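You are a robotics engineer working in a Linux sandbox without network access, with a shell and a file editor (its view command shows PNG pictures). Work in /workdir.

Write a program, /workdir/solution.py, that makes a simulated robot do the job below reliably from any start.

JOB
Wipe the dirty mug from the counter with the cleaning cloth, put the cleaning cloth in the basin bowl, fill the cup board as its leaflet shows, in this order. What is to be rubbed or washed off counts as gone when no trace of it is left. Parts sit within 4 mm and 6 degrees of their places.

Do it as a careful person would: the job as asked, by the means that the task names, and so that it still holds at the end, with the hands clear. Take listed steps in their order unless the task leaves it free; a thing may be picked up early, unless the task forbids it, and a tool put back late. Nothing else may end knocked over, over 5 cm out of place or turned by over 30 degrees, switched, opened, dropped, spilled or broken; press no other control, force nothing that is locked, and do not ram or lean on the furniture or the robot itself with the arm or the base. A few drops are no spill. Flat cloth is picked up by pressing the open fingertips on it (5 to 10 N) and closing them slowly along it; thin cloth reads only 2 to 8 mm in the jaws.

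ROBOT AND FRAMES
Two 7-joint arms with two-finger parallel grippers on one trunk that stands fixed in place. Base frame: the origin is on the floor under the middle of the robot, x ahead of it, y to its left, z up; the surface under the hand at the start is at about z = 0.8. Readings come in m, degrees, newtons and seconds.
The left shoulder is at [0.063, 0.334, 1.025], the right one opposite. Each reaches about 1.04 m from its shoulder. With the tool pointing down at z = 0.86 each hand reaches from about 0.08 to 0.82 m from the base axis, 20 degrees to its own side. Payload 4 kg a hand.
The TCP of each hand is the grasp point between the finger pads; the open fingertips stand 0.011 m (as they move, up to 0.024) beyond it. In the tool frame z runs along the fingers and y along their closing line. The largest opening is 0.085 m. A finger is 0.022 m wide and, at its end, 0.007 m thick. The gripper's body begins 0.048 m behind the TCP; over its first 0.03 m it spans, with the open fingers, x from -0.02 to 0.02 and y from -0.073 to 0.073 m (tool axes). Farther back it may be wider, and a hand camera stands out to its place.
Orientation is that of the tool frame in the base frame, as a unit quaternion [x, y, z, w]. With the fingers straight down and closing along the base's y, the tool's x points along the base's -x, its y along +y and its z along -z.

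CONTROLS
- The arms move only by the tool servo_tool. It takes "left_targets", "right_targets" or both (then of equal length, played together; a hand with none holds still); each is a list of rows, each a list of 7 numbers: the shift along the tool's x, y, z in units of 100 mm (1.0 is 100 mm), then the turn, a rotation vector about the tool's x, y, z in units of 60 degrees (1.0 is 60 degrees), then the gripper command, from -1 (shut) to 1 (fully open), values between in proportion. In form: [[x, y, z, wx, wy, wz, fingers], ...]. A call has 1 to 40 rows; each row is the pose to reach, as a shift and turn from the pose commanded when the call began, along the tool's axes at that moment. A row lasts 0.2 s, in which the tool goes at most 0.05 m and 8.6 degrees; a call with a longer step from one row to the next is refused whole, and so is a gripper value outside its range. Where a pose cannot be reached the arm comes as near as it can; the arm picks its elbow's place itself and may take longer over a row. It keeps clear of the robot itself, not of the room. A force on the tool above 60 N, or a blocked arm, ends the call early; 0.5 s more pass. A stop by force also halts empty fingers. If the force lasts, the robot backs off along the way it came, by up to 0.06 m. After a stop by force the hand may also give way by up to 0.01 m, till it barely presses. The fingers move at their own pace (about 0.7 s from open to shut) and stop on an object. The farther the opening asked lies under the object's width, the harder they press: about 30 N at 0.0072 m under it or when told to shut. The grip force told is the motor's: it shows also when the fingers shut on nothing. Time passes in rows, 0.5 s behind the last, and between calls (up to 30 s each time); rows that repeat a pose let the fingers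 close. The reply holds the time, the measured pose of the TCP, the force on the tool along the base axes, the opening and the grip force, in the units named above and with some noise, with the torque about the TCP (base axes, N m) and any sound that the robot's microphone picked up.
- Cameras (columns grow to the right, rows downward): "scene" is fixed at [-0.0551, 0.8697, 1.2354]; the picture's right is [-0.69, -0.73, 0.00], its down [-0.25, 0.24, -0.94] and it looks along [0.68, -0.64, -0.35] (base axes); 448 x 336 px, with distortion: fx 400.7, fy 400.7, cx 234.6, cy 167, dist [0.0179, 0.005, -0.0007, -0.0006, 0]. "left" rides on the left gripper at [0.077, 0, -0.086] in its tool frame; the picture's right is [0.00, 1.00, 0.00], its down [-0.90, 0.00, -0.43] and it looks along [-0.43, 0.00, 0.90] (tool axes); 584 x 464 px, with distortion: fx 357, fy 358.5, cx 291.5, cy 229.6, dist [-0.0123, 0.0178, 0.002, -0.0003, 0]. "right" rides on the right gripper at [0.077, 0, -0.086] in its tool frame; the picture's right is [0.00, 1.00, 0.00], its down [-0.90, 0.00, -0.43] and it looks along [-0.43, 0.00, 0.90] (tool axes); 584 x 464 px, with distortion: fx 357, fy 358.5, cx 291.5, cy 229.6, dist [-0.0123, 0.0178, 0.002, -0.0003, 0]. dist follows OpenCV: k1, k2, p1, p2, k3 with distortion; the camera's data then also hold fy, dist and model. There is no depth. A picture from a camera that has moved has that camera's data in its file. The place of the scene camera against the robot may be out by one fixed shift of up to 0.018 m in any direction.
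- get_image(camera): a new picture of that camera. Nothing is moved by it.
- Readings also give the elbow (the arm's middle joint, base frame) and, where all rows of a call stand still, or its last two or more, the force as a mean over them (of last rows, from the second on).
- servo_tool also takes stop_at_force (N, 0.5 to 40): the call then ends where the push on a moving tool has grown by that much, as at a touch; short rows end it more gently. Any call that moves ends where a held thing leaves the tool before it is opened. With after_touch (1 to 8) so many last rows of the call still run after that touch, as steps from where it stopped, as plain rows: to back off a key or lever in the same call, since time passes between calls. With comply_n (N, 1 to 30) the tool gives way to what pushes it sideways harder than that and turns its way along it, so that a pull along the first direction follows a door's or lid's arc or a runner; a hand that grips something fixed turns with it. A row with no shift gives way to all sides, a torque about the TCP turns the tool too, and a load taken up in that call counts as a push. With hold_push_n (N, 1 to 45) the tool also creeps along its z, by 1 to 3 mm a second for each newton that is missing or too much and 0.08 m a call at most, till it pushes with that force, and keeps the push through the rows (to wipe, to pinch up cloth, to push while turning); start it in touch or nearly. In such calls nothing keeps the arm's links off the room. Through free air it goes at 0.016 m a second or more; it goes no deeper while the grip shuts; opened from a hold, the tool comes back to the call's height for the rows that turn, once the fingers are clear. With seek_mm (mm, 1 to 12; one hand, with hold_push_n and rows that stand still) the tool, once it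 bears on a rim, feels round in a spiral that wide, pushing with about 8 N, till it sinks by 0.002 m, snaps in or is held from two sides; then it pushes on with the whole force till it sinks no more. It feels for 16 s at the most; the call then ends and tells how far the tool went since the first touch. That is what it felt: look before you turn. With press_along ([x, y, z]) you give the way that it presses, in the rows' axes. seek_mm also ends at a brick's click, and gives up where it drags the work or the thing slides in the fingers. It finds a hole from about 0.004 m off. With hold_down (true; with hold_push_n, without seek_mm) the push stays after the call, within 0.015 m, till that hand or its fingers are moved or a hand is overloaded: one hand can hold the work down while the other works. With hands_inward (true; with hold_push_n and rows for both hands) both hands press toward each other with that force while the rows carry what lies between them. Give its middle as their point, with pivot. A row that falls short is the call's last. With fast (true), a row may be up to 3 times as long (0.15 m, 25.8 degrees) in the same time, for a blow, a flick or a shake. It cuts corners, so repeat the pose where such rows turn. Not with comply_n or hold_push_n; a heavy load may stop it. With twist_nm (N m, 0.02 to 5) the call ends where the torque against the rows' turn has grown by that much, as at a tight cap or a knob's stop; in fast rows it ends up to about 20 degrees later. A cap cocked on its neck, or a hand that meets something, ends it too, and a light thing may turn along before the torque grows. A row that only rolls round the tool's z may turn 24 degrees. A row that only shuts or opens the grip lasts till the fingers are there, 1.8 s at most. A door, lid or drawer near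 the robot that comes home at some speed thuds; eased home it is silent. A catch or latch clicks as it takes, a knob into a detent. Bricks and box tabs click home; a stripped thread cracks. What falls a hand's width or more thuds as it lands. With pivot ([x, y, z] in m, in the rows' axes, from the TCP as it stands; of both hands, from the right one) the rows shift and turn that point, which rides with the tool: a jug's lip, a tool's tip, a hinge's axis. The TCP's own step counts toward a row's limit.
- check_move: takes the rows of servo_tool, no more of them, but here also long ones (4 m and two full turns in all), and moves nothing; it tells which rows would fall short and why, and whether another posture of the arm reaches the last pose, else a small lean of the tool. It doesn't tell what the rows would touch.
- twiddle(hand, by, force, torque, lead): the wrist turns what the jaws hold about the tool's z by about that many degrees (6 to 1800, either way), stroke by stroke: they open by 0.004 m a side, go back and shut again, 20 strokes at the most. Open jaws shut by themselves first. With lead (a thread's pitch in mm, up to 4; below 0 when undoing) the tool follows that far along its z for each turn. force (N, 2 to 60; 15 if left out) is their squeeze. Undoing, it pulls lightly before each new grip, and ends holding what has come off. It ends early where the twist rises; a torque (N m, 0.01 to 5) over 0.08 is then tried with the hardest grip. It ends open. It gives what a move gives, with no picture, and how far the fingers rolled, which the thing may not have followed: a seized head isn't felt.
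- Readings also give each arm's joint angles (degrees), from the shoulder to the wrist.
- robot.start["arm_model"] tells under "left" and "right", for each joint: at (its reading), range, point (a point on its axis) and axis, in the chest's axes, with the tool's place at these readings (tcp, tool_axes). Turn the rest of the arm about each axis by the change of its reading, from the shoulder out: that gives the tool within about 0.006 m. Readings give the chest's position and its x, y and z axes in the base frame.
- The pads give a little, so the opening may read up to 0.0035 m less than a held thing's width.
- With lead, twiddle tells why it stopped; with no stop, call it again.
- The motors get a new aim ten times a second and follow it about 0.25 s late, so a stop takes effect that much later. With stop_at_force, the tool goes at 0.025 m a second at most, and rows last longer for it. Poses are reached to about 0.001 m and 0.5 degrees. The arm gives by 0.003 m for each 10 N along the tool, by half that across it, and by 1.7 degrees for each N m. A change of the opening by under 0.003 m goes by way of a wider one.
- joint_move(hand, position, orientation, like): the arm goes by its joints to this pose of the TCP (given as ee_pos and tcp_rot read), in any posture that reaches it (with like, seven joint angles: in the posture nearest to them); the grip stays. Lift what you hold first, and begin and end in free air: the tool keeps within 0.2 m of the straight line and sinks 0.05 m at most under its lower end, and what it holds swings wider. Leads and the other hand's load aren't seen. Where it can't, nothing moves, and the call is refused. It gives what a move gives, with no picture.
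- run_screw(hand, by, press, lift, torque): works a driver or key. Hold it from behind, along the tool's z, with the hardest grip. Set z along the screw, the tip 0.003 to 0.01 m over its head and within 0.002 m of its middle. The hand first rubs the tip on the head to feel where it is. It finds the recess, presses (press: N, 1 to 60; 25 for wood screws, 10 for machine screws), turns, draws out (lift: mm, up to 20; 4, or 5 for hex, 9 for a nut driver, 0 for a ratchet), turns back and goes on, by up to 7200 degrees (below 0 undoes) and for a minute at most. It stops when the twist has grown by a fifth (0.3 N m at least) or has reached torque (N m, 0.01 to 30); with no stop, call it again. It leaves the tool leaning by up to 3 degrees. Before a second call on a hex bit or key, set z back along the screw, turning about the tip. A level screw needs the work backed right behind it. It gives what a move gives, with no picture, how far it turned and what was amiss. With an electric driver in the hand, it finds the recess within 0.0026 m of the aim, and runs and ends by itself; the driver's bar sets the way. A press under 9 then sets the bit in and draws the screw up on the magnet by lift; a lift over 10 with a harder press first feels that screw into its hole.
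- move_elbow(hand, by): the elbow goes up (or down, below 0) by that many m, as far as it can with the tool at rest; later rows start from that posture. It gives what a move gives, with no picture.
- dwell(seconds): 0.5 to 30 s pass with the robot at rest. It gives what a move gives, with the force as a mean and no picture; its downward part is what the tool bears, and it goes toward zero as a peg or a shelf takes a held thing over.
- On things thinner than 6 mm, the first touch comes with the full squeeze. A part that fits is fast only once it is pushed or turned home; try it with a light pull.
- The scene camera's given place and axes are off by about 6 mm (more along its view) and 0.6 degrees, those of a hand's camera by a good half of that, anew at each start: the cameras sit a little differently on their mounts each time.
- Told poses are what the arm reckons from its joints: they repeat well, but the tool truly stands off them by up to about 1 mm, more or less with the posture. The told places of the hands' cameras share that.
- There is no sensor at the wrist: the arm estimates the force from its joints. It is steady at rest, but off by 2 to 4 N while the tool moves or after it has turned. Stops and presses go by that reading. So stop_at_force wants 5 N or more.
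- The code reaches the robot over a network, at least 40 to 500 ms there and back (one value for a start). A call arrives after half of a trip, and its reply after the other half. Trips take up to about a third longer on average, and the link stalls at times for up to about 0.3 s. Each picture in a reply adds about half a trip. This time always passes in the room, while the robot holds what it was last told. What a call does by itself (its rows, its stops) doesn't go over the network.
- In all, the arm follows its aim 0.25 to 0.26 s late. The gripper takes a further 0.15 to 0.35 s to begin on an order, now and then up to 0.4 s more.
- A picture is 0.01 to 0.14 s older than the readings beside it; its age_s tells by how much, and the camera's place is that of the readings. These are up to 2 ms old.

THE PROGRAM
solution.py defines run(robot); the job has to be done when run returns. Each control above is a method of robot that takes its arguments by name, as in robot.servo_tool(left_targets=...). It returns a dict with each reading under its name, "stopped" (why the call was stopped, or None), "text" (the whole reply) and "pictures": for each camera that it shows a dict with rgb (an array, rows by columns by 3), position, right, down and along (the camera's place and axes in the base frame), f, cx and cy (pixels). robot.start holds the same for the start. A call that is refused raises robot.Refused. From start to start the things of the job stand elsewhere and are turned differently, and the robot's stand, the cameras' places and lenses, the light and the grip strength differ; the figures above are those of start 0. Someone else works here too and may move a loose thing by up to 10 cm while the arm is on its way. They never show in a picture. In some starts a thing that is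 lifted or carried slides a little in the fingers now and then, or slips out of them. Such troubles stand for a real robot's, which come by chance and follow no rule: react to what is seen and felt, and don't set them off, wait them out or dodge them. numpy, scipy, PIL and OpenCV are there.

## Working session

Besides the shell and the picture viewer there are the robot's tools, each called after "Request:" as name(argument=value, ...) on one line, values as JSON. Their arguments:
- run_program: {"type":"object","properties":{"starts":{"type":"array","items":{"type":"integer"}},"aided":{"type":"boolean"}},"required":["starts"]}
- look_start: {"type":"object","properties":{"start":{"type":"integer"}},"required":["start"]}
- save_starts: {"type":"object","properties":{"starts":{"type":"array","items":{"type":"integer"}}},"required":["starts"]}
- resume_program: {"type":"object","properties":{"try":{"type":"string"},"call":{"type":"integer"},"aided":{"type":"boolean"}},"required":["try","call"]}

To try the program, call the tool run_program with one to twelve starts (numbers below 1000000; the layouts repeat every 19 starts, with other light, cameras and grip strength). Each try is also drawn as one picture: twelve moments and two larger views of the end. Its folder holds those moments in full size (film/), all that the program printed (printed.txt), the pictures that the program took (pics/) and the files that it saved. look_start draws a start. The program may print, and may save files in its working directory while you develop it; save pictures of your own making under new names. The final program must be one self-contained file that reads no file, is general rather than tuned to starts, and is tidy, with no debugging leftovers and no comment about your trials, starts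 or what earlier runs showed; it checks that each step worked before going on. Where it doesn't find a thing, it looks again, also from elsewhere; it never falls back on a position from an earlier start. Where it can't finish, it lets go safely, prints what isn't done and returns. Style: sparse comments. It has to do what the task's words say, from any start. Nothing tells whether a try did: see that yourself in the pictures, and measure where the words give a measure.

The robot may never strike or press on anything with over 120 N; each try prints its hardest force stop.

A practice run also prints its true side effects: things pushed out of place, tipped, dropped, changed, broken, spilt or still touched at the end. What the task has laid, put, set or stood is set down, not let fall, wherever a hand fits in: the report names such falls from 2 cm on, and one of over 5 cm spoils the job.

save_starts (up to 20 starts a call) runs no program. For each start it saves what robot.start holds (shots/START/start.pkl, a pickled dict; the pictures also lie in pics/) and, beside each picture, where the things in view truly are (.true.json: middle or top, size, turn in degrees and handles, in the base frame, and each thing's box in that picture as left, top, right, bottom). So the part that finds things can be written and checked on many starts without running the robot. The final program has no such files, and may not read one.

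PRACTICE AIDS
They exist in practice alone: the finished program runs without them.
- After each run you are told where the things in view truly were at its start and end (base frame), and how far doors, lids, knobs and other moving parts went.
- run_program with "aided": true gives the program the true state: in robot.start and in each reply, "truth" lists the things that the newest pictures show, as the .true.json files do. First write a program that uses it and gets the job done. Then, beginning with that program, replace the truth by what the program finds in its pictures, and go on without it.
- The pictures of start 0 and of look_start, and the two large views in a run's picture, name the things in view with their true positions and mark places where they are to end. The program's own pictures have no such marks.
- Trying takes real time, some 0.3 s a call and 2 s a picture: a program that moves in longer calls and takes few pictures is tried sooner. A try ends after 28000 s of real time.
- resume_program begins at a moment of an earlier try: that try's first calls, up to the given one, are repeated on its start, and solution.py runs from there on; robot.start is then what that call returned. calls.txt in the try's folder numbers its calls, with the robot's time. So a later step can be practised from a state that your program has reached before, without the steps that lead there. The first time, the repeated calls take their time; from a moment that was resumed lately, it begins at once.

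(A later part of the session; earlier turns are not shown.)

Request:
run_program(starts=[1000,1001,1002,1003,1004,1005,1006,1007,1008,1009,1010,1011])

```text
start 1000: the program ran to its end; ended at 698 s after 299 calls; force stops 0; side effects: none; picture: runs/017_start1000/film.png
truly, at the start (base frame, m): cleaning cloth middle [0.735, -0.382, 0.815], its own corners [[0.678, -0.374, 0.822], [0.762, -0.396, 0.834], [0.795, -0.313, 0.804], [0.715, -0.307, 0.813]], 41% lying open; mug middle [0.371, -0.206, 0.844], turned -117.0 degrees; basin bowl top [0.845, 0.0, 0.828], turned -90.0 degrees; cup board middle [0.647, 0.382, 0.81], turned -83.0 degrees; steel coaster middle [0.353, 0.14, 0.812], turned -8.0 degrees; mug middle [0.432, -0.041, 0.844], turned -25.0 degrees; steel coaster middle [0.369, 0.252, 0.812], turned -8.0 degrees; steel coaster middle [0.385, 0.365, 0.812], turned -8.0 degrees; clear glass middle [0.434, -0.404, 0.843], turned -55.0 degrees; steel coaster middle [0.401, 0.478, 0.812], turned -8.0 degrees; smoked glass middle [0.523, -0.278, 0.844], turned 175.0 degrees; towel middle [0.647, -0.014, 0.841], its own corners [[0.559, 0.173, 0.809], [0.519, -0.188, 0.809], [0.756, -0.195, 0.834], [0.756, 0.169, 0.832]], 45% lying open; long tray middle [0.377, 0.309, 0.804], turned -98.0 degrees; pop-up plug middle [0.89, 0.0, 0.839], slid to -0.0 (shut 0.0, open 0.011)
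truly, at the end (base frame, m): cleaning cloth middle [0.832, -0.059, 0.849], its own corners [[0.835, -0.116, 0.831], [0.871, -0.079, 0.887], [0.882, -0.008, 0.83], [0.8, -0.034, 0.832]], 26% lying open; mug middle [0.734, 0.322, 0.862], turned -85.0 degrees; basin bowl top [0.845, 0.0, 0.828], turned -90.0 degrees; cup board middle [0.647, 0.398, 0.81], turned -84.0 degrees; steel coaster middle [0.584, 0.461, 0.822], turned -9.0 degrees; mug middle [0.72, 0.455, 0.862], turned -84.0 degrees; steel coaster middle [0.598, 0.325, 0.822], turned -9.0 degrees; steel coaster middle [0.718, 0.475, 0.822], turned -1.0 degrees; clear glass middle [0.584, 0.461, 0.861], turned -60.0 degrees; steel coaster middle [0.733, 0.34, 0.822], turned -9.0 degrees; smoked glass middle [0.598, 0.327, 0.862], turned 174.0 degrees; hairbrush middle [0.626, 0.613, 0.82], turned -42.0 degrees; long tray middle [0.377, 0.309, 0.804], turned -98.0 degrees
truly, parts that move: pop-up plug slides from 0 (shut) to 11 (open) mm: -0 at the start, -0 to -0 on the way, -0 at the end; tap lever turns from 0 (shut) to 24 (open) degrees: -0 at the start, -0 to -0 on the way, -0 at the end; tap heat collar turns from -45 (shut) to 45 (open) degrees: -33 at the start, -33 to -33 on the way, -33 at the end; dish soap pump slides from 0 (shut) to 14 (open) mm: -0 at the start, -0 to -0 on the way, -0 at the end; hand wash pump slides from 0 (shut) to 14 (open) mm: -0 at the start, -0 to -0 on the way, -0 at the end; top left vanity drawer slides from 0 (shut) to 465 (open) mm: 0 at the start, 0 to 0 on the way, 0 at the end
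Done.

start 1001: the program ran to its end; ended at 776 s after 321 calls; force stops 0; side effects: none; picture: runs/017_start1001/film.png
truly, at the start (base frame, m): cleaning cloth middle [0.785, -0.332, 0.815], its own corners [[0.728, -0.324, 0.822], [0.812, -0.346, 0.834], [0.845, -0.263, 0.804], [0.765, -0.257, 0.813]], 41% lying open; mug middle [0.49, -0.169, 0.844], turned -99.0 degrees; basin bowl top [0.895, 0.05, 0.828], turned -90.0 degrees; cup board middle [0.699, 0.442, 0.81], turned -93.0 degrees; steel coaster middle [0.423, 0.189, 0.812], turned 70.0 degrees; mug middle [0.407, 0.028, 0.844], turned 164.0 degrees; steel coaster middle [0.431, 0.307, 0.812], turned 179.0 degrees; steel coaster middle [0.442, 0.428, 0.812], turned -3.0 degrees; clear glass middle [0.381, -0.323, 0.843], turned 47.0 degrees; steel coaster middle [0.448, 0.542, 0.812], turned -3.0 degrees; smoked glass middle [0.539, -0.342, 0.844], turned 24.0 degrees; long tray middle [0.439, 0.371, 0.804], turned -93.0 degrees; towel middle [0.697, 0.036, 0.841], its own corners [[0.609, 0.223, 0.809], [0.569, -0.138, 0.809], [0.806, -0.145, 0.834], [0.806, 0.219, 0.832]], 45% lying open
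truly, at the end (base frame, m): cleaning cloth middle [0.906, -0.032, 0.848], its own corners [[0.852, -0.048, 0.831], [0.937, -0.042, 0.831], [0.95, 0.001, 0.833], [0.886, -0.017, 0.833]], 24% lying open; mug middle [0.752, 0.371, 0.862], turned -97.0 degrees; basin bowl top [0.895, 0.05, 0.828], turned -90.0 degrees; cup board middle [0.68, 0.461, 0.81], turned -93.0 degrees; steel coaster middle [0.621, 0.398, 0.822], turned 71.0 degrees; mug middle [0.765, 0.504, 0.862], turned -90.0 degrees; steel coaster middle [0.628, 0.534, 0.822], turned 178.0 degrees; steel coaster middle [0.755, 0.389, 0.822], turned -3.0 degrees; clear glass middle [0.629, 0.533, 0.861], turned 45.0 degrees; steel coaster middle [0.764, 0.523, 0.822], turned -2.0 degrees; smoked glass middle [0.62, 0.397, 0.862], turned 6.0 degrees; long tray middle [0.439, 0.371, 0.804], turned -93.0 degrees; hairbrush middle [0.676, 0.663, 0.82], turned -42.0 degrees
truly, parts that move: dish soap pump slides from 0 (shut) to 14 (open) mm: -0 at the start, -0 to -0 on the way, -0 at the end; top right vanity drawer slides from 0 (shut) to 465 (open) mm: 0 at the start, 0 to 0 on the way, 0 at the end; top left vanity drawer slides from 0 (shut) to 465 (open) mm: 0 at the start, 0 to 0 on the way, 0 at the end; pop-up plug slides from 0 (shut) to 11 (open) mm: -0 at the start, -0 to -0 on the way, -0 at the end; tap lever turns from 0 (shut) to 24 (open) degrees: -0 at the start, -0 to -0 on the way, -0 at the end; tap heat collar turns from -45 (shut) to 45 (open) degrees: -33 at the start, -33 to -33 on the way, -33 at the end; second right vanity drawer slides from 0 (shut) to 465 (open) mm: 0 at the start, 0 to 0 on the way, 0 at the end; second left vanity drawer slides from 0 (shut) to 465 (open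) mm: 0 at the start, 0 to 0 on the way, 0 at the end
Done.

start 1002: the program ran to its end; ended at 1315 s after 558 calls; force stops 0; side effects: none; picture: runs/017_start1002/film.png
truly, at the start (base frame, m): cleaning cloth middle [0.735, -0.382, 0.815], its own corners [[0.678, -0.374, 0.822], [0.762, -0.396, 0.834], [0.795, -0.313, 0.804], [0.715, -0.307, 0.813]], 41% lying open; mug middle [0.347, -0.206, 0.844], turned -172.0 degrees; basin bowl top [0.845, 0.0, 0.828], turned -90.0 degrees; cup board middle [0.682, 0.381, 0.81], turned -87.0 degrees; steel coaster middle [0.468, -0.017, 0.808], turned 172.0 degrees; mug middle [0.306, -0.03, 0.844], turned -137.0 degrees; steel coaster middle [0.436, 0.201, 0.812], turned -142.0 degrees; steel coaster middle [0.432, 0.416, 0.812], turned -1.0 degrees; clear glass middle [0.341, -0.379, 0.843], turned 141.0 degrees; steel coaster middle [0.433, 0.53, 0.812], turned -1.0 degrees; smoked glass middle [0.513, -0.29, 0.844], turned -87.0 degrees; towel middle [0.647, -0.014, 0.841], its own corners [[0.559, 0.173, 0.809], [0.519, -0.188, 0.809], [0.756, -0.195, 0.834], [0.756, 0.169, 0.832]], 45% lying open; pop-up plug middle [0.89, 0.0, 0.839], slid to -0.0 (shut 0.0, open 0.011); long tray middle [0.431, 0.359, 0.804], turned -91.0 degrees
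truly, at the end (base frame, m): cleaning cloth middle [0.844, -0.065, 0.85], its own corners [[0.835, -0.07, 0.83], [0.827, -0.111, 0.871], [0.911, -0.117, 0.831], [0.81, -0.011, 0.846]], 22% lying open; mug middle [0.741, 0.451, 0.862], turned 3.0 degrees; basin bowl top [0.845, 0.0, 0.828], turned -90.0 degrees; cup board middle [0.65, 0.377, 0.81], turned -86.0 degrees; steel coaster middle [0.589, 0.441, 0.822], turned 174.0 degrees; mug middle [0.607, 0.443, 0.862], turned 6.0 degrees; steel coaster middle [0.6, 0.306, 0.822], turned -143.0 degrees; steel coaster middle [0.726, 0.451, 0.822], turned -11.0 degrees; clear glass middle [0.603, 0.307, 0.857], turned -170.0 degrees; steel coaster middle [0.735, 0.315, 0.822], turned -5.0 degrees; smoked glass middle [0.731, 0.315, 0.862], turned -96.0 degrees; hairbrush middle [0.626, 0.613, 0.82], turned -42.0 degrees; long tray middle [0.431, 0.359, 0.804], turned -91.0 degrees
truly, parts that move: pop-up plug slides from 0 (shut) to 11 (open) mm: -0 at the start, -0 to -0 on the way, -0 at the end; tap lever turns from 0 (shut) to 24 (open) degrees: -0 at the start, -0 to -0 on the way, -0 at the end; tap heat collar turns from -45 (shut) to 45 (open) degrees: -33 at the start, -33 to -33 on the way, -33 at the end; dish soap pump slides from 0 (shut) to 14 (open) mm: -0 at the start, -0 to -0 on the way, -0 at the end; top right vanity drawer slides from 0 (shut) to 465 (open) mm: 0 at the start, 0 to 0 on the way, 0 at the end; top left vanity drawer slides from 0 (shut) to 465 (open) mm: 0 at the start, 0 to 0 on the way, 0 at the end; second right vanity drawer slides from 0 (shut) to 465 (open) mm: 0 at the start, 0 to 0 on the way, 0 at the end; second left vanity drawer slides from 0 (shut) to 465 (open)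 mm: 0 at the start, 0 to 0 on the way, 0 at the end
Trouble: the coaster slipped from the fingers
Trouble: the cup board is not to be seen
Trouble: the cup board is not to be seen
Trouble: the cup board is not to be seen
Trouble: the cup board is not to be seen
Giving up, as the cup board is not to be seen. Not done: fill the cup board; take the hands clear.

start 1003: the program ran to its end; ended at 735 s after 331 calls; force stops 0; side effects: none; picture: runs/017_start1003/film.png
truly, at the start (base frame, m): cleaning cloth middle [0.735, -0.382, 0.815], its own corners [[0.678, -0.374, 0.822], [0.762, -0.396, 0.834], [0.795, -0.313, 0.804], [0.715, -0.307, 0.813]], 41% lying open; mug middle [0.403, -0.228, 0.844], turned -40.0 degrees; basin bowl top [0.845, 0.0, 0.828], turned -90.0 degrees; cup board middle [0.666, 0.378, 0.81], turned -91.0 degrees; steel coaster middle [0.364, 0.154, 0.812], turned -2.0 degrees; mug middle [0.411, -0.059, 0.844], turned -95.0 degrees; steel coaster middle [0.368, 0.267, 0.812], turned -2.0 degrees; steel coaster middle [0.372, 0.381, 0.812], turned -2.0 degrees; clear glass middle [0.357, -0.395, 0.843], turned 0.0 degrees; steel coaster middle [0.377, 0.495, 0.812], turned -2.0 degrees; smoked glass middle [0.473, -0.382, 0.844], turned -25.0 degrees; long tray middle [0.37, 0.324, 0.804], turned -92.0 degrees; towel middle [0.647, -0.014, 0.841], its own corners [[0.559, 0.173, 0.809], [0.519, -0.188, 0.809], [0.756, -0.195, 0.834], [0.756, 0.169, 0.832]], 45% lying open; top right vanity drawer middle [0.5, -0.454, 0.678], slid to 0.0 (shut 0.0, open 0.465)
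truly, at the end (base frame, m): cleaning cloth middle [0.85, -0.067, 0.849], its own corners [[0.843, -0.091, 0.83], [0.888, -0.108, 0.884], [0.964, -0.073, 0.842], [0.812, -0.002, 0.831]], 27% lying open; mug middle [0.744, 0.323, 0.862], turned -93.0 degrees; basin bowl top [0.845, 0.0, 0.828], turned -90.0 degrees; cup board middle [0.667, 0.409, 0.81], turned -91.0 degrees; steel coaster middle [0.61, 0.343, 0.822], turned -3.0 degrees; mug middle [0.749, 0.456, 0.862], turned -87.0 degrees; steel coaster middle [0.612, 0.479, 0.822], turned -4.0 degrees; steel coaster middle [0.745, 0.341, 0.822], turned 29.0 degrees; clear glass middle [0.614, 0.478, 0.861], turned -1.0 degrees; steel coaster middle [0.747, 0.476, 0.822], turned 0.0 degrees; smoked glass middle [0.609, 0.342, 0.862], turned -16.0 degrees; hairbrush middle [0.626, 0.613, 0.82], turned -42.0 degrees; long tray middle [0.37, 0.324, 0.804], turned -92.0 degrees
truly, parts that move: top right vanity drawer slides from 0 (shut) to 465 (open) mm: 0 at the start, 0 to 0 on the way, 0 at the end; tap lever turns from 0 (shut) to 24 (open) degrees: -0 at the start, -0 to -0 on the way, -0 at the end; tap heat collar turns from -45 (shut) to 45 (open) degrees: -33 at the start, -33 to -33 on the way, -33 at the end; pop-up plug slides from 0 (shut) to 11 (open) mm: -0 at the start, -0 to -0 on the way, -0 at the end; dish soap pump slides from 0 (shut) to 14 (open) mm: -0 at the start, -0 to -0 on the way, -0 at the end; top left vanity drawer slides from 0 (shut) to 465 (open) mm: 0 at the start, 0 to 0 on the way, 0 at the end; second right vanity drawer slides from 0 (shut) to 465 (open) mm: 0 at the start, 0 to 0 on the way, 0 at the end; hand wash pump slides from 0 (shut) to 14 (open) mm: -0 at the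 start, -0 to -0 on the way, -0 at the end
Done.

start 1004: the program ran to its end; ended at 761 s after 387 calls; force stops 0; side effects: none; picture: runs/017_start1004/film.png
truly, at the start (base frame, m): cleaning cloth middle [0.785, -0.382, 0.815], its own corners [[0.728, -0.374, 0.822], [0.812, -0.396, 0.834], [0.845, -0.313, 0.804], [0.765, -0.307, 0.813]], 41% lying open; mug middle [0.352, -0.321, 0.844], turned 107.0 degrees; basin bowl top [0.895, 0.0, 0.828], turned -90.0 degrees; cup board middle [0.701, 0.37, 0.81], turned -83.0 degrees; steel coaster middle [0.414, 0.12, 0.812], turned -5.0 degrees; mug middle [0.48, -0.046, 0.844], turned -97.0 degrees; steel coaster middle [0.424, 0.233, 0.812], turned -5.0 degrees; steel coaster middle [0.434, 0.347, 0.812], turned -5.0 degrees; clear glass middle [0.56, -0.449, 0.843], turned 137.0 degrees; steel coaster middle [0.444, 0.46, 0.812], turned -5.0 degrees; smoked glass middle [0.579, -0.288, 0.844], turned -178.0 degrees; towel middle [0.697, -0.014, 0.841], its own corners [[0.609, 0.173, 0.809], [0.569, -0.188, 0.809], [0.806, -0.195, 0.834], [0.806, 0.169, 0.832]], 45% lying open; long tray middle [0.429, 0.29, 0.804], turned -95.0 degrees
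truly, at the end (base frame, m): cleaning cloth middle [0.891, -0.059, 0.849], its own corners [[0.889, -0.091, 0.83], [0.898, -0.102, 0.852], [0.989, -0.052, 0.831], [0.87, -0.017, 0.832]], 23% lying open; mug middle [0.365, -0.328, 0.844], turned 66.0 degrees; cup board middle [0.702, 0.393, 0.81], turned -83.0 degrees; steel coaster middle [0.638, 0.454, 0.822], turned -5.0 degrees; mug middle [0.675, 0.16, 0.837], turned -92.0 degrees; steel coaster middle [0.656, 0.319, 0.822], turned -3.0 degrees; steel coaster middle [0.772, 0.471, 0.822], turned -5.0 degrees; clear glass middle [0.56, -0.449, 0.843], turned 137.0 degrees; smoked glass middle [0.579, -0.288, 0.844], turned -178.0 degrees; hairbrush middle [0.676, 0.613, 0.82], turned -42.0 degrees; long tray middle [0.429, 0.29, 0.804], turned -95.0 degrees
truly, parts that move: tap lever turns from 0 (shut) to 24 (open) degrees: -0 at the start, -0 to -0 on the way, -0 at the end; pop-up plug slides from 0 (shut) to 11 (open) mm: -0 at the start, -0 to -0 on the way, -0 at the end; top right vanity drawer slides from 0 (shut) to 465 (open) mm: 0 at the start, 0 to 0 on the way, 0 at the end; top left vanity drawer slides from 0 (shut) to 465 (open) mm: 0 at the start, 0 to 0 on the way, 0 at the end; tap heat collar turns from -45 (shut) to 45 (open) degrees: -33 at the start, -33 to -33 on the way, -33 at the end; second right vanity drawer slides from 0 (shut) to 465 (open) mm: 0 at the start, 0 to 0 on the way, 0 at the end; second left vanity drawer slides from 0 (shut) to 465 (open) mm: 0 at the start, 0 to 0 on the way, 0 at the end; third left vanity drawer slides from 0 (shut) to 465 (open) mm: 0 at the start, 0 to 0 on the way, 0 at the end
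Trouble: the coaster slipped from the fingers
Trouble: the coaster slipped from the fingers
Trouble: the cream mug slipped from the fingers
Trouble: a mug is not to be seen
Trouble: a mug is not to be seen
Trouble: a mug is not to be seen
Giving up, as a mug is not to be seen. Not done: fill the cup board; take the hands clear.

start 1005: the program ran to its end; ended at 704 s after 304 calls; force stops 0; side effects: none; picture: runs/017_start1005/film.png
truly, at the start (base frame, m): cleaning cloth middle [0.735, -0.432, 0.815], its own corners [[0.678, -0.424, 0.822], [0.762, -0.446, 0.834], [0.796, -0.363, 0.804], [0.715, -0.357, 0.813]], 41% lying open; mug middle [0.331, -0.258, 0.844], turned -95.0 degrees; basin bowl top [0.845, -0.05, 0.828], turned -90.0 degrees; cup board middle [0.62, 0.325, 0.81], turned -87.0 degrees; steel coaster middle [0.369, 0.04, 0.812], turned 0.0 degrees; mug middle [0.392, -0.11, 0.844], turned 13.0 degrees; steel coaster middle [0.369, 0.154, 0.812], turned 0.0 degrees; steel coaster middle [0.369, 0.268, 0.812], turned 0.0 degrees; clear glass middle [0.349, -0.483, 0.843], turned -74.0 degrees; steel coaster middle [0.369, 0.382, 0.812], turned 0.0 degrees; smoked glass middle [0.523, -0.512, 0.844], turned -32.0 degrees; towel middle [0.647, -0.064, 0.841], its own corners [[0.559, 0.123, 0.809], [0.519, -0.238, 0.809], [0.756, -0.245, 0.834], [0.756, 0.119, 0.832]], 45% lying open; long tray middle [0.369, 0.211, 0.804], turned -90.0 degrees
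truly, at the end (base frame, m): cleaning cloth middle [0.841, -0.136, 0.847], its own corners [[0.853, -0.103, 0.83], [0.88, -0.154, 0.887], [0.906, -0.125, 0.831], [0.808, -0.107, 0.831]], 30% lying open; mug middle [0.702, 0.272, 0.862], turned -88.0 degrees; cup board middle [0.62, 0.354, 0.81], turned -87.0 degrees; steel coaster middle [0.562, 0.418, 0.822], turned 0.0 degrees; mug middle [0.697, 0.406, 0.862], turned -86.0 degrees; steel coaster middle [0.568, 0.284, 0.822], turned -1.0 degrees; steel coaster middle [0.696, 0.426, 0.822], turned 8.0 degrees; clear glass middle [0.562, 0.418, 0.861], turned -79.0 degrees; steel coaster middle [0.703, 0.29, 0.822], turned -2.0 degrees; smoked glass middle [0.569, 0.285, 0.862], turned -34.0 degrees; hairbrush middle [0.626, 0.563, 0.82], turned -42.0 degrees
truly, parts that move: tap lever turns from 0 (shut) to 24 (open) degrees: -0 at the start, -0 to -0 on the way, -0 at the end; tap heat collar turns from -45 (shut) to 45 (open) degrees: -33 at the start, -33 to -33 on the way, -33 at the end; pop-up plug slides from 0 (shut) to 11 (open) mm: -0 at the start, -0 to -0 on the way, -0 at the end; dish soap pump slides from 0 (shut) to 14 (open) mm: -0 at the start, -0 to -0 on the way, -0 at the end; top right vanity drawer slides from 0 (shut) to 465 (open) mm: 0 at the start, 0 to 0 on the way, 0 at the end; top left vanity drawer slides from 0 (shut) to 465 (open) mm: 0 at the start, 0 to 0 on the way, 0 at the end; second right vanity drawer slides from 0 (shut) to 465 (open) mm: 0 at the start, 0 to 0 on the way, 0 at the end; second left vanity drawer slides from 0 (shut) to 465 (open) mm: 0 at the start, 0 to 0 on the way, 0 at the end
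Done.

start 1006: the program ran to its end; ended at 692 s after 282 calls; force stops 0; side effects: none; picture: runs/017_start1006/film.png
truly, at the start (base frame, m): cleaning cloth middle [0.685, -0.382, 0.815], its own corners [[0.628, -0.374, 0.822], [0.712, -0.396, 0.834], [0.746, -0.313, 0.804], [0.665, -0.307, 0.813]], 41% lying open; mug middle [0.386, -0.253, 0.844], turned 142.0 degrees; basin bowl top [0.795, 0.0, 0.828], turned -90.0 degrees; cup board middle [0.624, 0.373, 0.81], turned -89.0 degrees; steel coaster middle [0.304, 0.072, 0.812], turned -4.0 degrees; mug middle [0.395, -0.074, 0.844], turned 176.0 degrees; steel coaster middle [0.312, 0.186, 0.812], turned -4.0 degrees; steel coaster middle [0.32, 0.3, 0.812], turned -4.0 degrees; clear glass middle [0.262, -0.397, 0.843], turned -87.0 degrees; steel coaster middle [0.328, 0.414, 0.812], turned -4.0 degrees; smoked glass middle [0.367, -0.393, 0.844], turned 3.0 degrees; towel middle [0.597, -0.014, 0.841], its own corners [[0.509, 0.173, 0.809], [0.469, -0.188, 0.809], [0.706, -0.195, 0.834], [0.706, 0.169, 0.832]], 45% lying open; pop-up plug middle [0.84, 0.0, 0.839], slid to -0.0 (shut 0.0, open 0.011); tap lever middle [0.965, 0.018, 1.103], turned to -0.0 degrees (shut 0.0, open 24.0); long tray middle [0.316, 0.243, 0.804], turned -94.0 degrees
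truly, at the end (base frame, m): cleaning cloth middle [0.792, -0.066, 0.848], its own corners [[0.8, -0.094, 0.83], [0.815, -0.086, 0.89], [0.845, -0.087, 0.83], [0.776, -0.017, 0.831]], 26% lying open; mug middle [0.704, 0.324, 0.862], turned -89.0 degrees; basin bowl top [0.795, 0.0, 0.828], turned -90.0 degrees; cup board middle [0.625, 0.407, 0.81], turned -89.0 degrees; steel coaster middle [0.568, 0.474, 0.822], turned -3.0 degrees; mug middle [0.703, 0.457, 0.862], turned -90.0 degrees; steel coaster middle [0.571, 0.338, 0.822], turned -4.0 degrees; steel coaster middle [0.702, 0.476, 0.822], turned -86.0 degrees; clear glass middle [0.567, 0.475, 0.861], turned -87.0 degrees; steel coaster middle [0.705, 0.342, 0.822], turned -4.0 degrees; smoked glass middle [0.569, 0.34, 0.862], turned 2.0 degrees; hairbrush middle [0.576, 0.613, 0.82], turned -42.0 degrees; dish soap pump middle [0.839, -0.608, 0.968], slid to -0.0 (shut 0.0, open 0.014)
truly, parts that move: pop-up plug slides from 0 (shut) to 11 (open) mm: -0 at the start, -0 to -0 on the way, -0 at the end; tap lever turns from 0 (shut) to 24 (open) degrees: -0 at the start, -0 to -0 on the way, -0 at the end; dish soap pump slides from 0 (shut) to 14 (open) mm: -0 at the start, -0 to -0 on the way, -0 at the end; tap heat collar turns from -45 (shut) to 45 (open) degrees: -33 at the start, -33 to -33 on the way, -33 at the end; top right vanity drawer slides from 0 (shut) to 465 (open) mm: 0 at the start, 0 to 0 on the way, 0 at the end; hand wash pump slides from 0 (shut) to 14 (open) mm: -0 at the start, -0 to -0 on the way, -0 at the end; top left vanity drawer slides from 0 (shut) to 465 (open) mm: 0 at the start, 0 to 0 on the way, 0 at the end; second right vanity drawer slides from 0 (shut) to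 465 (open) mm: 0 at the start, 0 to 0 on the way, 0 at the end
Done.

start 1007: the program ran to its end; ended at 632 s after 258 calls; force stops 0; side effects: none; picture: runs/017_start1007/film.png
truly, at the start (base frame, m): cleaning cloth middle [0.735, -0.382, 0.815], its own corners [[0.678, -0.374, 0.822], [0.762, -0.396, 0.834], [0.795, -0.313, 0.804], [0.715, -0.307, 0.813]], 41% lying open; mug middle [0.442, -0.179, 0.844], turned -88.0 degrees; basin bowl top [0.845, 0.0, 0.828], turned -90.0 degrees; cup board middle [0.613, 0.404, 0.81], turned -90.0 degrees; steel coaster middle [0.386, 0.116, 0.812], turned -1.0 degrees; mug middle [0.403, -0.045, 0.844], turned 177.0 degrees; steel coaster middle [0.387, 0.23, 0.812], turned -1.0 degrees; steel coaster middle [0.389, 0.344, 0.812], turned -1.0 degrees; clear glass middle [0.405, -0.314, 0.843], turned 171.0 degrees; steel coaster middle [0.391, 0.458, 0.812], turned -1.0 degrees; smoked glass middle [0.529, -0.342, 0.844], turned 130.0 degrees; long tray middle [0.388, 0.287, 0.804], turned -91.0 degrees; towel middle [0.647, -0.014, 0.841], its own corners [[0.559, 0.173, 0.809], [0.519, -0.188, 0.809], [0.756, -0.195, 0.834], [0.756, 0.169, 0.832]], 45% lying open
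truly, at the end (base frame, m): cleaning cloth middle [0.846, -0.078, 0.848], its own corners [[0.827, -0.131, 0.831], [0.891, -0.109, 0.882], [0.853, -0.057, 0.831], [0.841, -0.012, 0.832]], 31% lying open; mug middle [0.689, 0.317, 0.862], turned -91.0 degrees; cup board middle [0.613, 0.404, 0.81], turned -90.0 degrees; steel coaster middle [0.557, 0.337, 0.822], turned 1.0 degrees; mug middle [0.693, 0.452, 0.862], turned -91.0 degrees; steel coaster middle [0.558, 0.473, 0.822], turned 0.0 degrees; steel coaster middle [0.692, 0.337, 0.822], turned 0.0 degrees; clear glass middle [0.558, 0.473, 0.861], turned 172.0 degrees; steel coaster middle [0.694, 0.471, 0.822], turned -1.0 degrees; smoked glass middle [0.558, 0.336, 0.862], turned 119.0 degrees; hairbrush middle [0.626, 0.613, 0.82], turned -42.0 degrees; long tray middle [0.388, 0.287, 0.804], turned -91.0 degrees
truly, parts that move: tap lever turns from 0 (shut) to 24 (open) degrees: -0 at the start, -0 to -0 on the way, -0 at the end; tap heat collar turns from -45 (shut) to 45 (open) degrees: -33 at the start, -33 to -33 on the way, -33 at the end; pop-up plug slides from 0 (shut) to 11 (open) mm: -0 at the start, -0 to -0 on the way, -0 at the end; dish soap pump slides from 0 (shut) to 14 (open) mm: -0 at the start, -0 to -0 on the way, -0 at the end; top right vanity drawer slides from 0 (shut) to 465 (open) mm: 0 at the start, 0 to 0 on the way, 0 at the end; top left vanity drawer slides from 0 (shut) to 465 (open) mm: 0 at the start, 0 to 0 on the way, 0 at the end; second right vanity drawer slides from 0 (shut) to 465 (open) mm: 0 at the start, 0 to 0 on the way, 0 at the end; hand wash pump slides from 0 (shut) to 14 (open) mm: -0 at the start, -0 to -0 on the way, -0 at the end
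Done.

start 1008: the program ran to its end; ended at 1910 s after 738 calls; force stops 0; side effects: none; picture: runs/017_start1008/film.png
truly, at the start (base frame, m): cleaning cloth middle [0.835, -0.382, 0.815], its own corners [[0.778, -0.374, 0.822], [0.862, -0.396, 0.834], [0.896, -0.313, 0.804], [0.815, -0.307, 0.813]], 41% lying open; mug middle [0.451, -0.193, 0.844], turned -113.0 degrees; basin bowl top [0.945, 0.0, 0.828], turned -90.0 degrees; cup board middle [0.756, 0.372, 0.81], turned -86.0 degrees; steel coaster middle [0.461, 0.173, 0.812], turned -6.0 degrees; mug middle [0.464, -0.024, 0.844], turned -102.0 degrees; steel coaster middle [0.472, 0.286, 0.812], turned -6.0 degrees; steel coaster middle [0.484, 0.399, 0.812], turned -6.0 degrees; clear glass middle [0.569, -0.436, 0.843], turned 90.0 degrees; steel coaster middle [0.495, 0.513, 0.812], turned -6.0 degrees; smoked glass middle [0.619, -0.319, 0.844], turned 9.0 degrees
truly, at the end (base frame, m): cleaning cloth middle [0.957, -0.085, 0.849], its own corners [[0.993, -0.113, 0.831], [0.963, -0.125, 0.89], [1.039, -0.083, 0.832], [0.94, -0.007, 0.833]], 25% lying open; mug middle [0.683, 0.17, 0.849], turned 35.0 degrees; cup board middle [0.788, 0.378, 0.81], turned -87.0 degrees; steel coaster middle [0.727, 0.442, 0.822], turned -13.0 degrees; mug middle [0.864, 0.432, 0.862], turned -87.0 degrees; steel coaster middle [0.736, 0.308, 0.822], turned -5.0 degrees; steel coaster middle [0.863, 0.451, 0.822], turned 15.0 degrees; clear glass middle [0.727, 0.441, 0.861], turned 109.0 degrees; steel coaster middle [0.871, 0.316, 0.822], turned -10.0 degrees; smoked glass middle [0.733, 0.316, 0.862], turned 9.0 degrees; long tray middle [0.478, 0.343, 0.804], turned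 -96.0 degrees; hairbrush middle [0.726, 0.613, 0.82], turned -42.0 degrees
truly, parts that move: top right vanity drawer slides from 0 (shut) to 465 (open) mm: 0 at the start, 0 to 0 on the way, 0 at the end; top left vanity drawer slides from 0 (shut) to 465 (open) mm: 0 at the start, 0 to 0 on the way, 0 at the end; pop-up plug slides from 0 (shut) to 11 (open) mm: -0 at the start, -0 to -0 on the way, -0 at the end; tap lever turns from 0 (shut) to 24 (open) degrees: -0 at the start, -0 to -0 on the way, -0 at the end; tap heat collar turns from -45 (shut) to 45 (open) degrees: -33 at the start, -33 to -33 on the way, -33 at the end; second left vanity drawer slides from 0 (shut) to 465 (open) mm: 0 at the start, 0 to 0 on the way, 0 at the end; third left vanity drawer slides from 0 (shut) to 465 (open) mm: 0 at the start, 0 to 0 on the way, 0 at the end
Trouble: the fingers don't get onto the rim of the grey mug
Trouble: the grey mug doesn't come to sit in its place
Trouble: the grey mug doesn't come to sit in its place
Trouble: the fingers don't get onto the rim of the grey mug
Trouble: the grey mug slipped from the fingers
Giving up, as the grey mug slipped from the fingers. Not done: fill the cup board; take the hands clear.

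start 1009: the program ran to its end; ended at 882 s after 368 calls; force stops 0; side effects: none; picture: runs/017_start1009/film.png
truly, at the start (base frame, m): cleaning cloth middle [0.735, -0.482, 0.815], its own corners [[0.678, -0.474, 0.822], [0.762, -0.496, 0.834], [0.795, -0.413, 0.804], [0.715, -0.407, 0.813]], 41% lying open; mug middle [0.338, -0.308, 0.844], turned -88.0 degrees; basin bowl top [0.845, -0.1, 0.828], turned -90.0 degrees; cup board middle [0.65, 0.279, 0.81], turned -87.0 degrees; steel coaster middle [0.359, 0.014, 0.812], turned 0.0 degrees; mug middle [0.371, -0.139, 0.844], turned -11.0 degrees; steel coaster middle [0.36, 0.128, 0.812], turned 0.0 degrees; steel coaster middle [0.36, 0.242, 0.812], turned 0.0 degrees; clear glass middle [0.405, -0.474, 0.843], turned 64.0 degrees; steel coaster middle [0.36, 0.356, 0.812], turned 0.0 degrees; smoked glass middle [0.484, -0.343, 0.844], turned -103.0 degrees; towel middle [0.647, -0.114, 0.841], its own corners [[0.559, 0.073, 0.809], [0.519, -0.288, 0.809], [0.756, -0.295, 0.834], [0.756, 0.069, 0.832]], 45% lying open; long tray middle [0.36, 0.185, 0.804], turned -90.0 degrees
truly, at the end (base frame, m): cleaning cloth middle [0.842, -0.177, 0.846], its own corners [[0.804, -0.228, 0.83], [0.869, -0.213, 0.884], [0.88, -0.166, 0.832], [0.824, -0.106, 0.833]], 33% lying open; mug middle [0.733, 0.22, 0.862], turned -88.0 degrees; basin bowl top [0.845, -0.1, 0.828], turned -90.0 degrees; cup board middle [0.651, 0.301, 0.81], turned -88.0 degrees; steel coaster middle [0.593, 0.367, 0.822], turned -2.0 degrees; mug middle [0.728, 0.355, 0.862], turned -86.0 degrees; steel coaster middle [0.598, 0.232, 0.822], turned -1.0 degrees; steel coaster middle [0.726, 0.373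, 0.822], turned 2.0 degrees; clear glass middle [0.593, 0.367, 0.861], turned 61.0 degrees; steel coaster middle [0.732, 0.238, 0.822], turned 32.0 degrees; smoked glass middle [0.596, 0.232, 0.862], turned -104.0 degrees; hairbrush middle [0.626, 0.513, 0.82], turned -42.0 degrees
truly, parts that move: top right vanity drawer slides from 0 (shut) to 465 (open) mm: 0 at the start, 0 to 0 on the way, 0 at the end; tap lever turns from 0 (shut) to 24 (open) degrees: -0 at the start, -0 to -0 on the way, -0 at the end; tap heat collar turns from -45 (shut) to 45 (open) degrees: -33 at the start, -33 to -33 on the way, -33 at the end; pop-up plug slides from 0 (shut) to 11 (open) mm: -0 at the start, -0 to -0 on the way, -0 at the end; dish soap pump slides from 0 (shut) to 14 (open) mm: -0 at the start, -0 to -0 on the way, -0 at the end; hand wash pump slides from 0 (shut) to 14 (open) mm: -0 at the start, -0 to -0 on the way, -0 at the end
Trouble: the fingers missed the mug's handle
Done.

start 1010: the program ran to its end; ended at 698 s after 294 calls; force stops 0; side effects: none; picture: runs/017_start1010/film.png
truly, at the start (base frame, m): cleaning cloth middle [0.685, -0.332, 0.815], its own corners [[0.628, -0.324, 0.822], [0.712, -0.346, 0.834], [0.745, -0.263, 0.804], [0.665, -0.257, 0.813]], 41% lying open; mug middle [0.375, -0.209, 0.844], turned 12.0 degrees; basin bowl top [0.795, 0.05, 0.828], turned -90.0 degrees; cup board middle [0.587, 0.433, 0.81], turned 93.0 degrees; steel coaster middle [0.352, 0.225, 0.812], turned 36.0 degrees; mug middle [0.39, -0.007, 0.844], turned -128.0 degrees; steel coaster middle [0.328, 0.345, 0.812], turned 5.0 degrees; steel coaster middle [0.317, 0.458, 0.812], turned 5.0 degrees; clear glass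 middle [0.325, -0.41, 0.843], turned -85.0 degrees; steel coaster middle [0.306, 0.572, 0.812], turned 5.0 degrees; smoked glass middle [0.439, -0.417, 0.844], turned 35.0 degrees; towel middle [0.597, 0.036, 0.841], its own corners [[0.509, 0.223, 0.809], [0.469, -0.138, 0.809], [0.706, -0.145, 0.834], [0.706, 0.219, 0.832]], 45% lying open
truly, at the end (base frame, m): cleaning cloth middle [0.787, -0.016, 0.847], its own corners [[0.772, -0.044, 0.831], [0.818, -0.044, 0.866], [0.904, 0.0, 0.847], [0.766, 0.031, 0.833]], 27% lying open; mug middle [0.504, 0.515, 0.862], turned 91.0 degrees; basin bowl top [0.795, 0.05, 0.828], turned -90.0 degrees; cup board middle [0.587, 0.433, 0.81], turned 93.0 degrees; steel coaster middle [0.505, 0.496, 0.822], turned 35.0 degrees; mug middle [0.511, 0.378, 0.862], turned 92.0 degrees; steel coaster middle [0.511, 0.362, 0.822], turned 4.0 degrees; steel coaster middle [0.64, 0.503, 0.822], turned 4.0 degrees; clear glass middle [0.647, 0.369, 0.861], turned -89.0 degrees; steel coaster middle [0.645, 0.368, 0.822], turned 4.0 degrees; smoked glass middle [0.639, 0.505, 0.862], turned 43.0 degrees; hairbrush middle [0.576, 0.663, 0.82], turned -42.0 degrees; long tray middle [0.322, 0.402, 0.804], turned -85.0 degrees; dish soap pump middle [0.839, -0.558, 0.968], slid to -0.0 (shut 0.0, open 0.014); top left vanity drawer middle [0.45, 0.51, 0.678], slid to 0.0 (shut 0.0, open 0.465)
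truly, parts that move: dish soap pump slides from 0 (shut) to 14 (open) mm: -0 at the start, -0 to -0 on the way, -0 at the end; top left vanity drawer slides from 0 (shut) to 465 (open) mm: 0 at the start, 0 to 0 on the way, 0 at the end; tap lever turns from 0 (shut) to 24 (open) degrees: -0 at the start, -0 to -0 on the way, -0 at the end; tap heat collar turns from -45 (shut) to 45 (open) degrees: -33 at the start, -33 to -33 on the way, -33 at the end; top right vanity drawer slides from 0 (shut) to 465 (open) mm: 0 at the start, 0 to 0 on the way, 0 at the end; pop-up plug slides from 0 (shut) to 11 (open) mm: -0 at the start, -0 to -0 on the way, -0 at the end; second right vanity drawer slides from 0 (shut) to 465 (open) mm: 0 at the start, 0 to 0 on the way, 0 at the end
Trouble: the smoked glass slipped from the fingers
Done.

start 1011: the program ran to its end; ended at 814 s after 333 calls; force stops 0; side effects: none; picture: runs/017_start1011/film.png
truly, at the start (base frame, m): cleaning cloth middle [0.785, -0.482, 0.815], its own corners [[0.728, -0.474, 0.822], [0.812, -0.496, 0.834], [0.845, -0.413, 0.804], [0.765, -0.407, 0.813]], 41% lying open; mug middle [0.503, -0.315, 0.844], turned -96.0 degrees; basin bowl top [0.895, -0.1, 0.828], turned -90.0 degrees; cup board middle [0.72, 0.269, 0.81], turned -87.0 degrees; steel coaster middle [0.398, 0.042, 0.812], turned -1.0 degrees; mug middle [0.477, -0.145, 0.844], turned -114.0 degrees; steel coaster middle [0.4, 0.156, 0.812], turned -1.0 degrees; steel coaster middle [0.402, 0.27, 0.812], turned -1.0 degrees; clear glass middle [0.364, -0.584, 0.843], turned 132.0 degrees; steel coaster middle [0.401, 0.397, 0.812], turned -107.0 degrees; smoked glass middle [0.579, -0.476,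 0.844], turned 67.0 degrees; long tray middle [0.401, 0.214, 0.804], turned -91.0 degrees; towel middle [0.697, -0.114, 0.841], its own corners [[0.609, 0.073, 0.809], [0.569, -0.288, 0.809], [0.806, -0.295, 0.834], [0.806, 0.069, 0.832]], 45% lying open
truly, at the end (base frame, m): cleaning cloth middle [0.893, -0.184, 0.845], its own corners [[0.883, -0.241, 0.831], [0.911, -0.244, 0.875], [0.951, -0.195, 0.831], [0.873, -0.116, 0.831]], 33% lying open; mug middle [0.785, 0.221, 0.862], turned -89.0 degrees; basin bowl top [0.895, -0.1, 0.828], turned -90.0 degrees; cup board middle [0.704, 0.304, 0.81], turned -88.0 degrees; steel coaster middle [0.646, 0.369, 0.822], turned -1.0 degrees; mug middle [0.781, 0.356, 0.862], turned -88.0 degrees; steel coaster middle [0.652, 0.234, 0.822], turned -19.0 degrees; steel coaster middle [0.781, 0.375, 0.822], turned 0.0 degrees; clear glass middle [0.645, 0.369, 0.861], turned 129.0 degrees; steel coaster middle [0.786, 0.24, 0.822], turned -91.0 degrees; smoked glass middle [0.651, 0.234, 0.862], turned 63.0 degrees; hairbrush middle [0.676, 0.513, 0.82], turned -42.0 degrees
truly, parts that move: tap lever turns from 0 (shut) to 24 (open) degrees: -0 at the start, -0 to -0 on the way, -0 at the end; pop-up plug slides from 0 (shut) to 11 (open) mm: -0 at the start, -0 to -0 on the way, -0 at the end; tap heat collar turns from -45 (shut) to 45 (open) degrees: -33 at the start, -33 to -33 on the way, -33 at the end; dish soap pump slides from 0 (shut) to 14 (open) mm: -0 at the start, -0 to -0 on the way, -0 at the end; hand wash pump slides from 0 (shut) to 14 (open) mm: -0 at the start, -0 to -0 on the way, -0 at the end; top left vanity drawer slides from 0 (shut) to 465 (open) mm: 0 at the start, 0 to 0 on the way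, 0 at the end
Trouble: the coaster slipped from the fingers
Done.
```

```bash
cd /workdir; ls runs/017_start1002/pics | head -8; ls runs/017_start1002/pics | wc -l; head -c 1500 runs/017_start1002/calls.txt; cat runs/017_start1002/pics/$(ls runs/017_start1002/pics | grep json | sed -n 6p)
```

```text
000_left.json
000_left.png
000_right.json
000_right.png
000_scene.json
000_scene.png
006_right.json
006_right.png
280
1 7.9 s joint_move
2 15.5 s joint_move
3 19.3 s servo_tool
4 19.6 s get_image
5 22.9 s servo_tool
6 23.2 s get_image
7 25.9 s servo_tool
8 26.2 s get_image
9 28.5 s servo_tool
10 28.8 s get_image
11 31.5 s servo_tool
12 31.8 s get_image
13 34.2 s servo_tool
14 34.5 s get_image
15 39.1 s servo_tool
16 41.9 s servo_tool
17 42.1 s get_image
18 48.2 s servo_tool
19 48.5 s get_image
20 51.9 s servo_tool
21 52.1 s get_image
22 55.5 s servo_tool
23 55.8 s get_image
24 67.2 s servo_tool
25 67.5 s get_image
26 70.2 s servo_tool
27 70.5 s get_image
28 73.2 s servo_tool
29 73.5 s get_image
30 76.6 s servo_tool
31 76.9 s get_image
32 99.7 s servo_tool
33 100.0 s get_image
34 103.6 s servo_tool
35 103.8 s get_image
36 107.6 s servo_tool
37 107.9 s get_image
38 115.7 s servo_tool
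39 119.5 s servo_tool
40 119.7 s get_image
41 123.4 s servo_tool
42 125.0 s servo_tool
43 126.8 s servo_tool
44 127.0 s get_image
45 134.4 s servo_tool
46 137.0 s servo_tool
47 139.0 s servo_tool
48 140.4 s servo_tool
49 141.8 s servo_tool
50 145.4 s servo_tool
51 150.8 s servo_tool
52 151.0 s get_image
53 158.1 s servo_tool
54 160.2 s joint_move
55 165.4 s servo_tool
56 168.8 s servo_tool
57 170.4 s servo_tool
58 173.6 s servo_tool
59 173.9 s get_image
60 176.0 s servo_tool
61 176.3 s get_image
62 180.1 s servo_tool
63 194.3 s servo_tool
64 195.3 s servo_tool
65 197.7 s servo_tool
66 201.2 s servo_tool
67 203.4 s servo_tool
68 206.8 s servo_tool
69 217.0 s servo_tool
70 227.2 s servo_tool
71 228.9 s servo_tool
72{"position": [0.4569, -0.4943, 1.2006], "right": [0.0036, -1.0, -0.0005], "down": [-0.9914, -0.0037, 0.1305], "along": [-0.1305, 0.0, -0.9914], "f": 357.0, "cx": 291.5, "cy": 229.6, "fy": 358.5, "dist": [-0.0123, 0.0178, 0.002, -0.0003, 0], "model": "radial", "age_s": 0.039}
```

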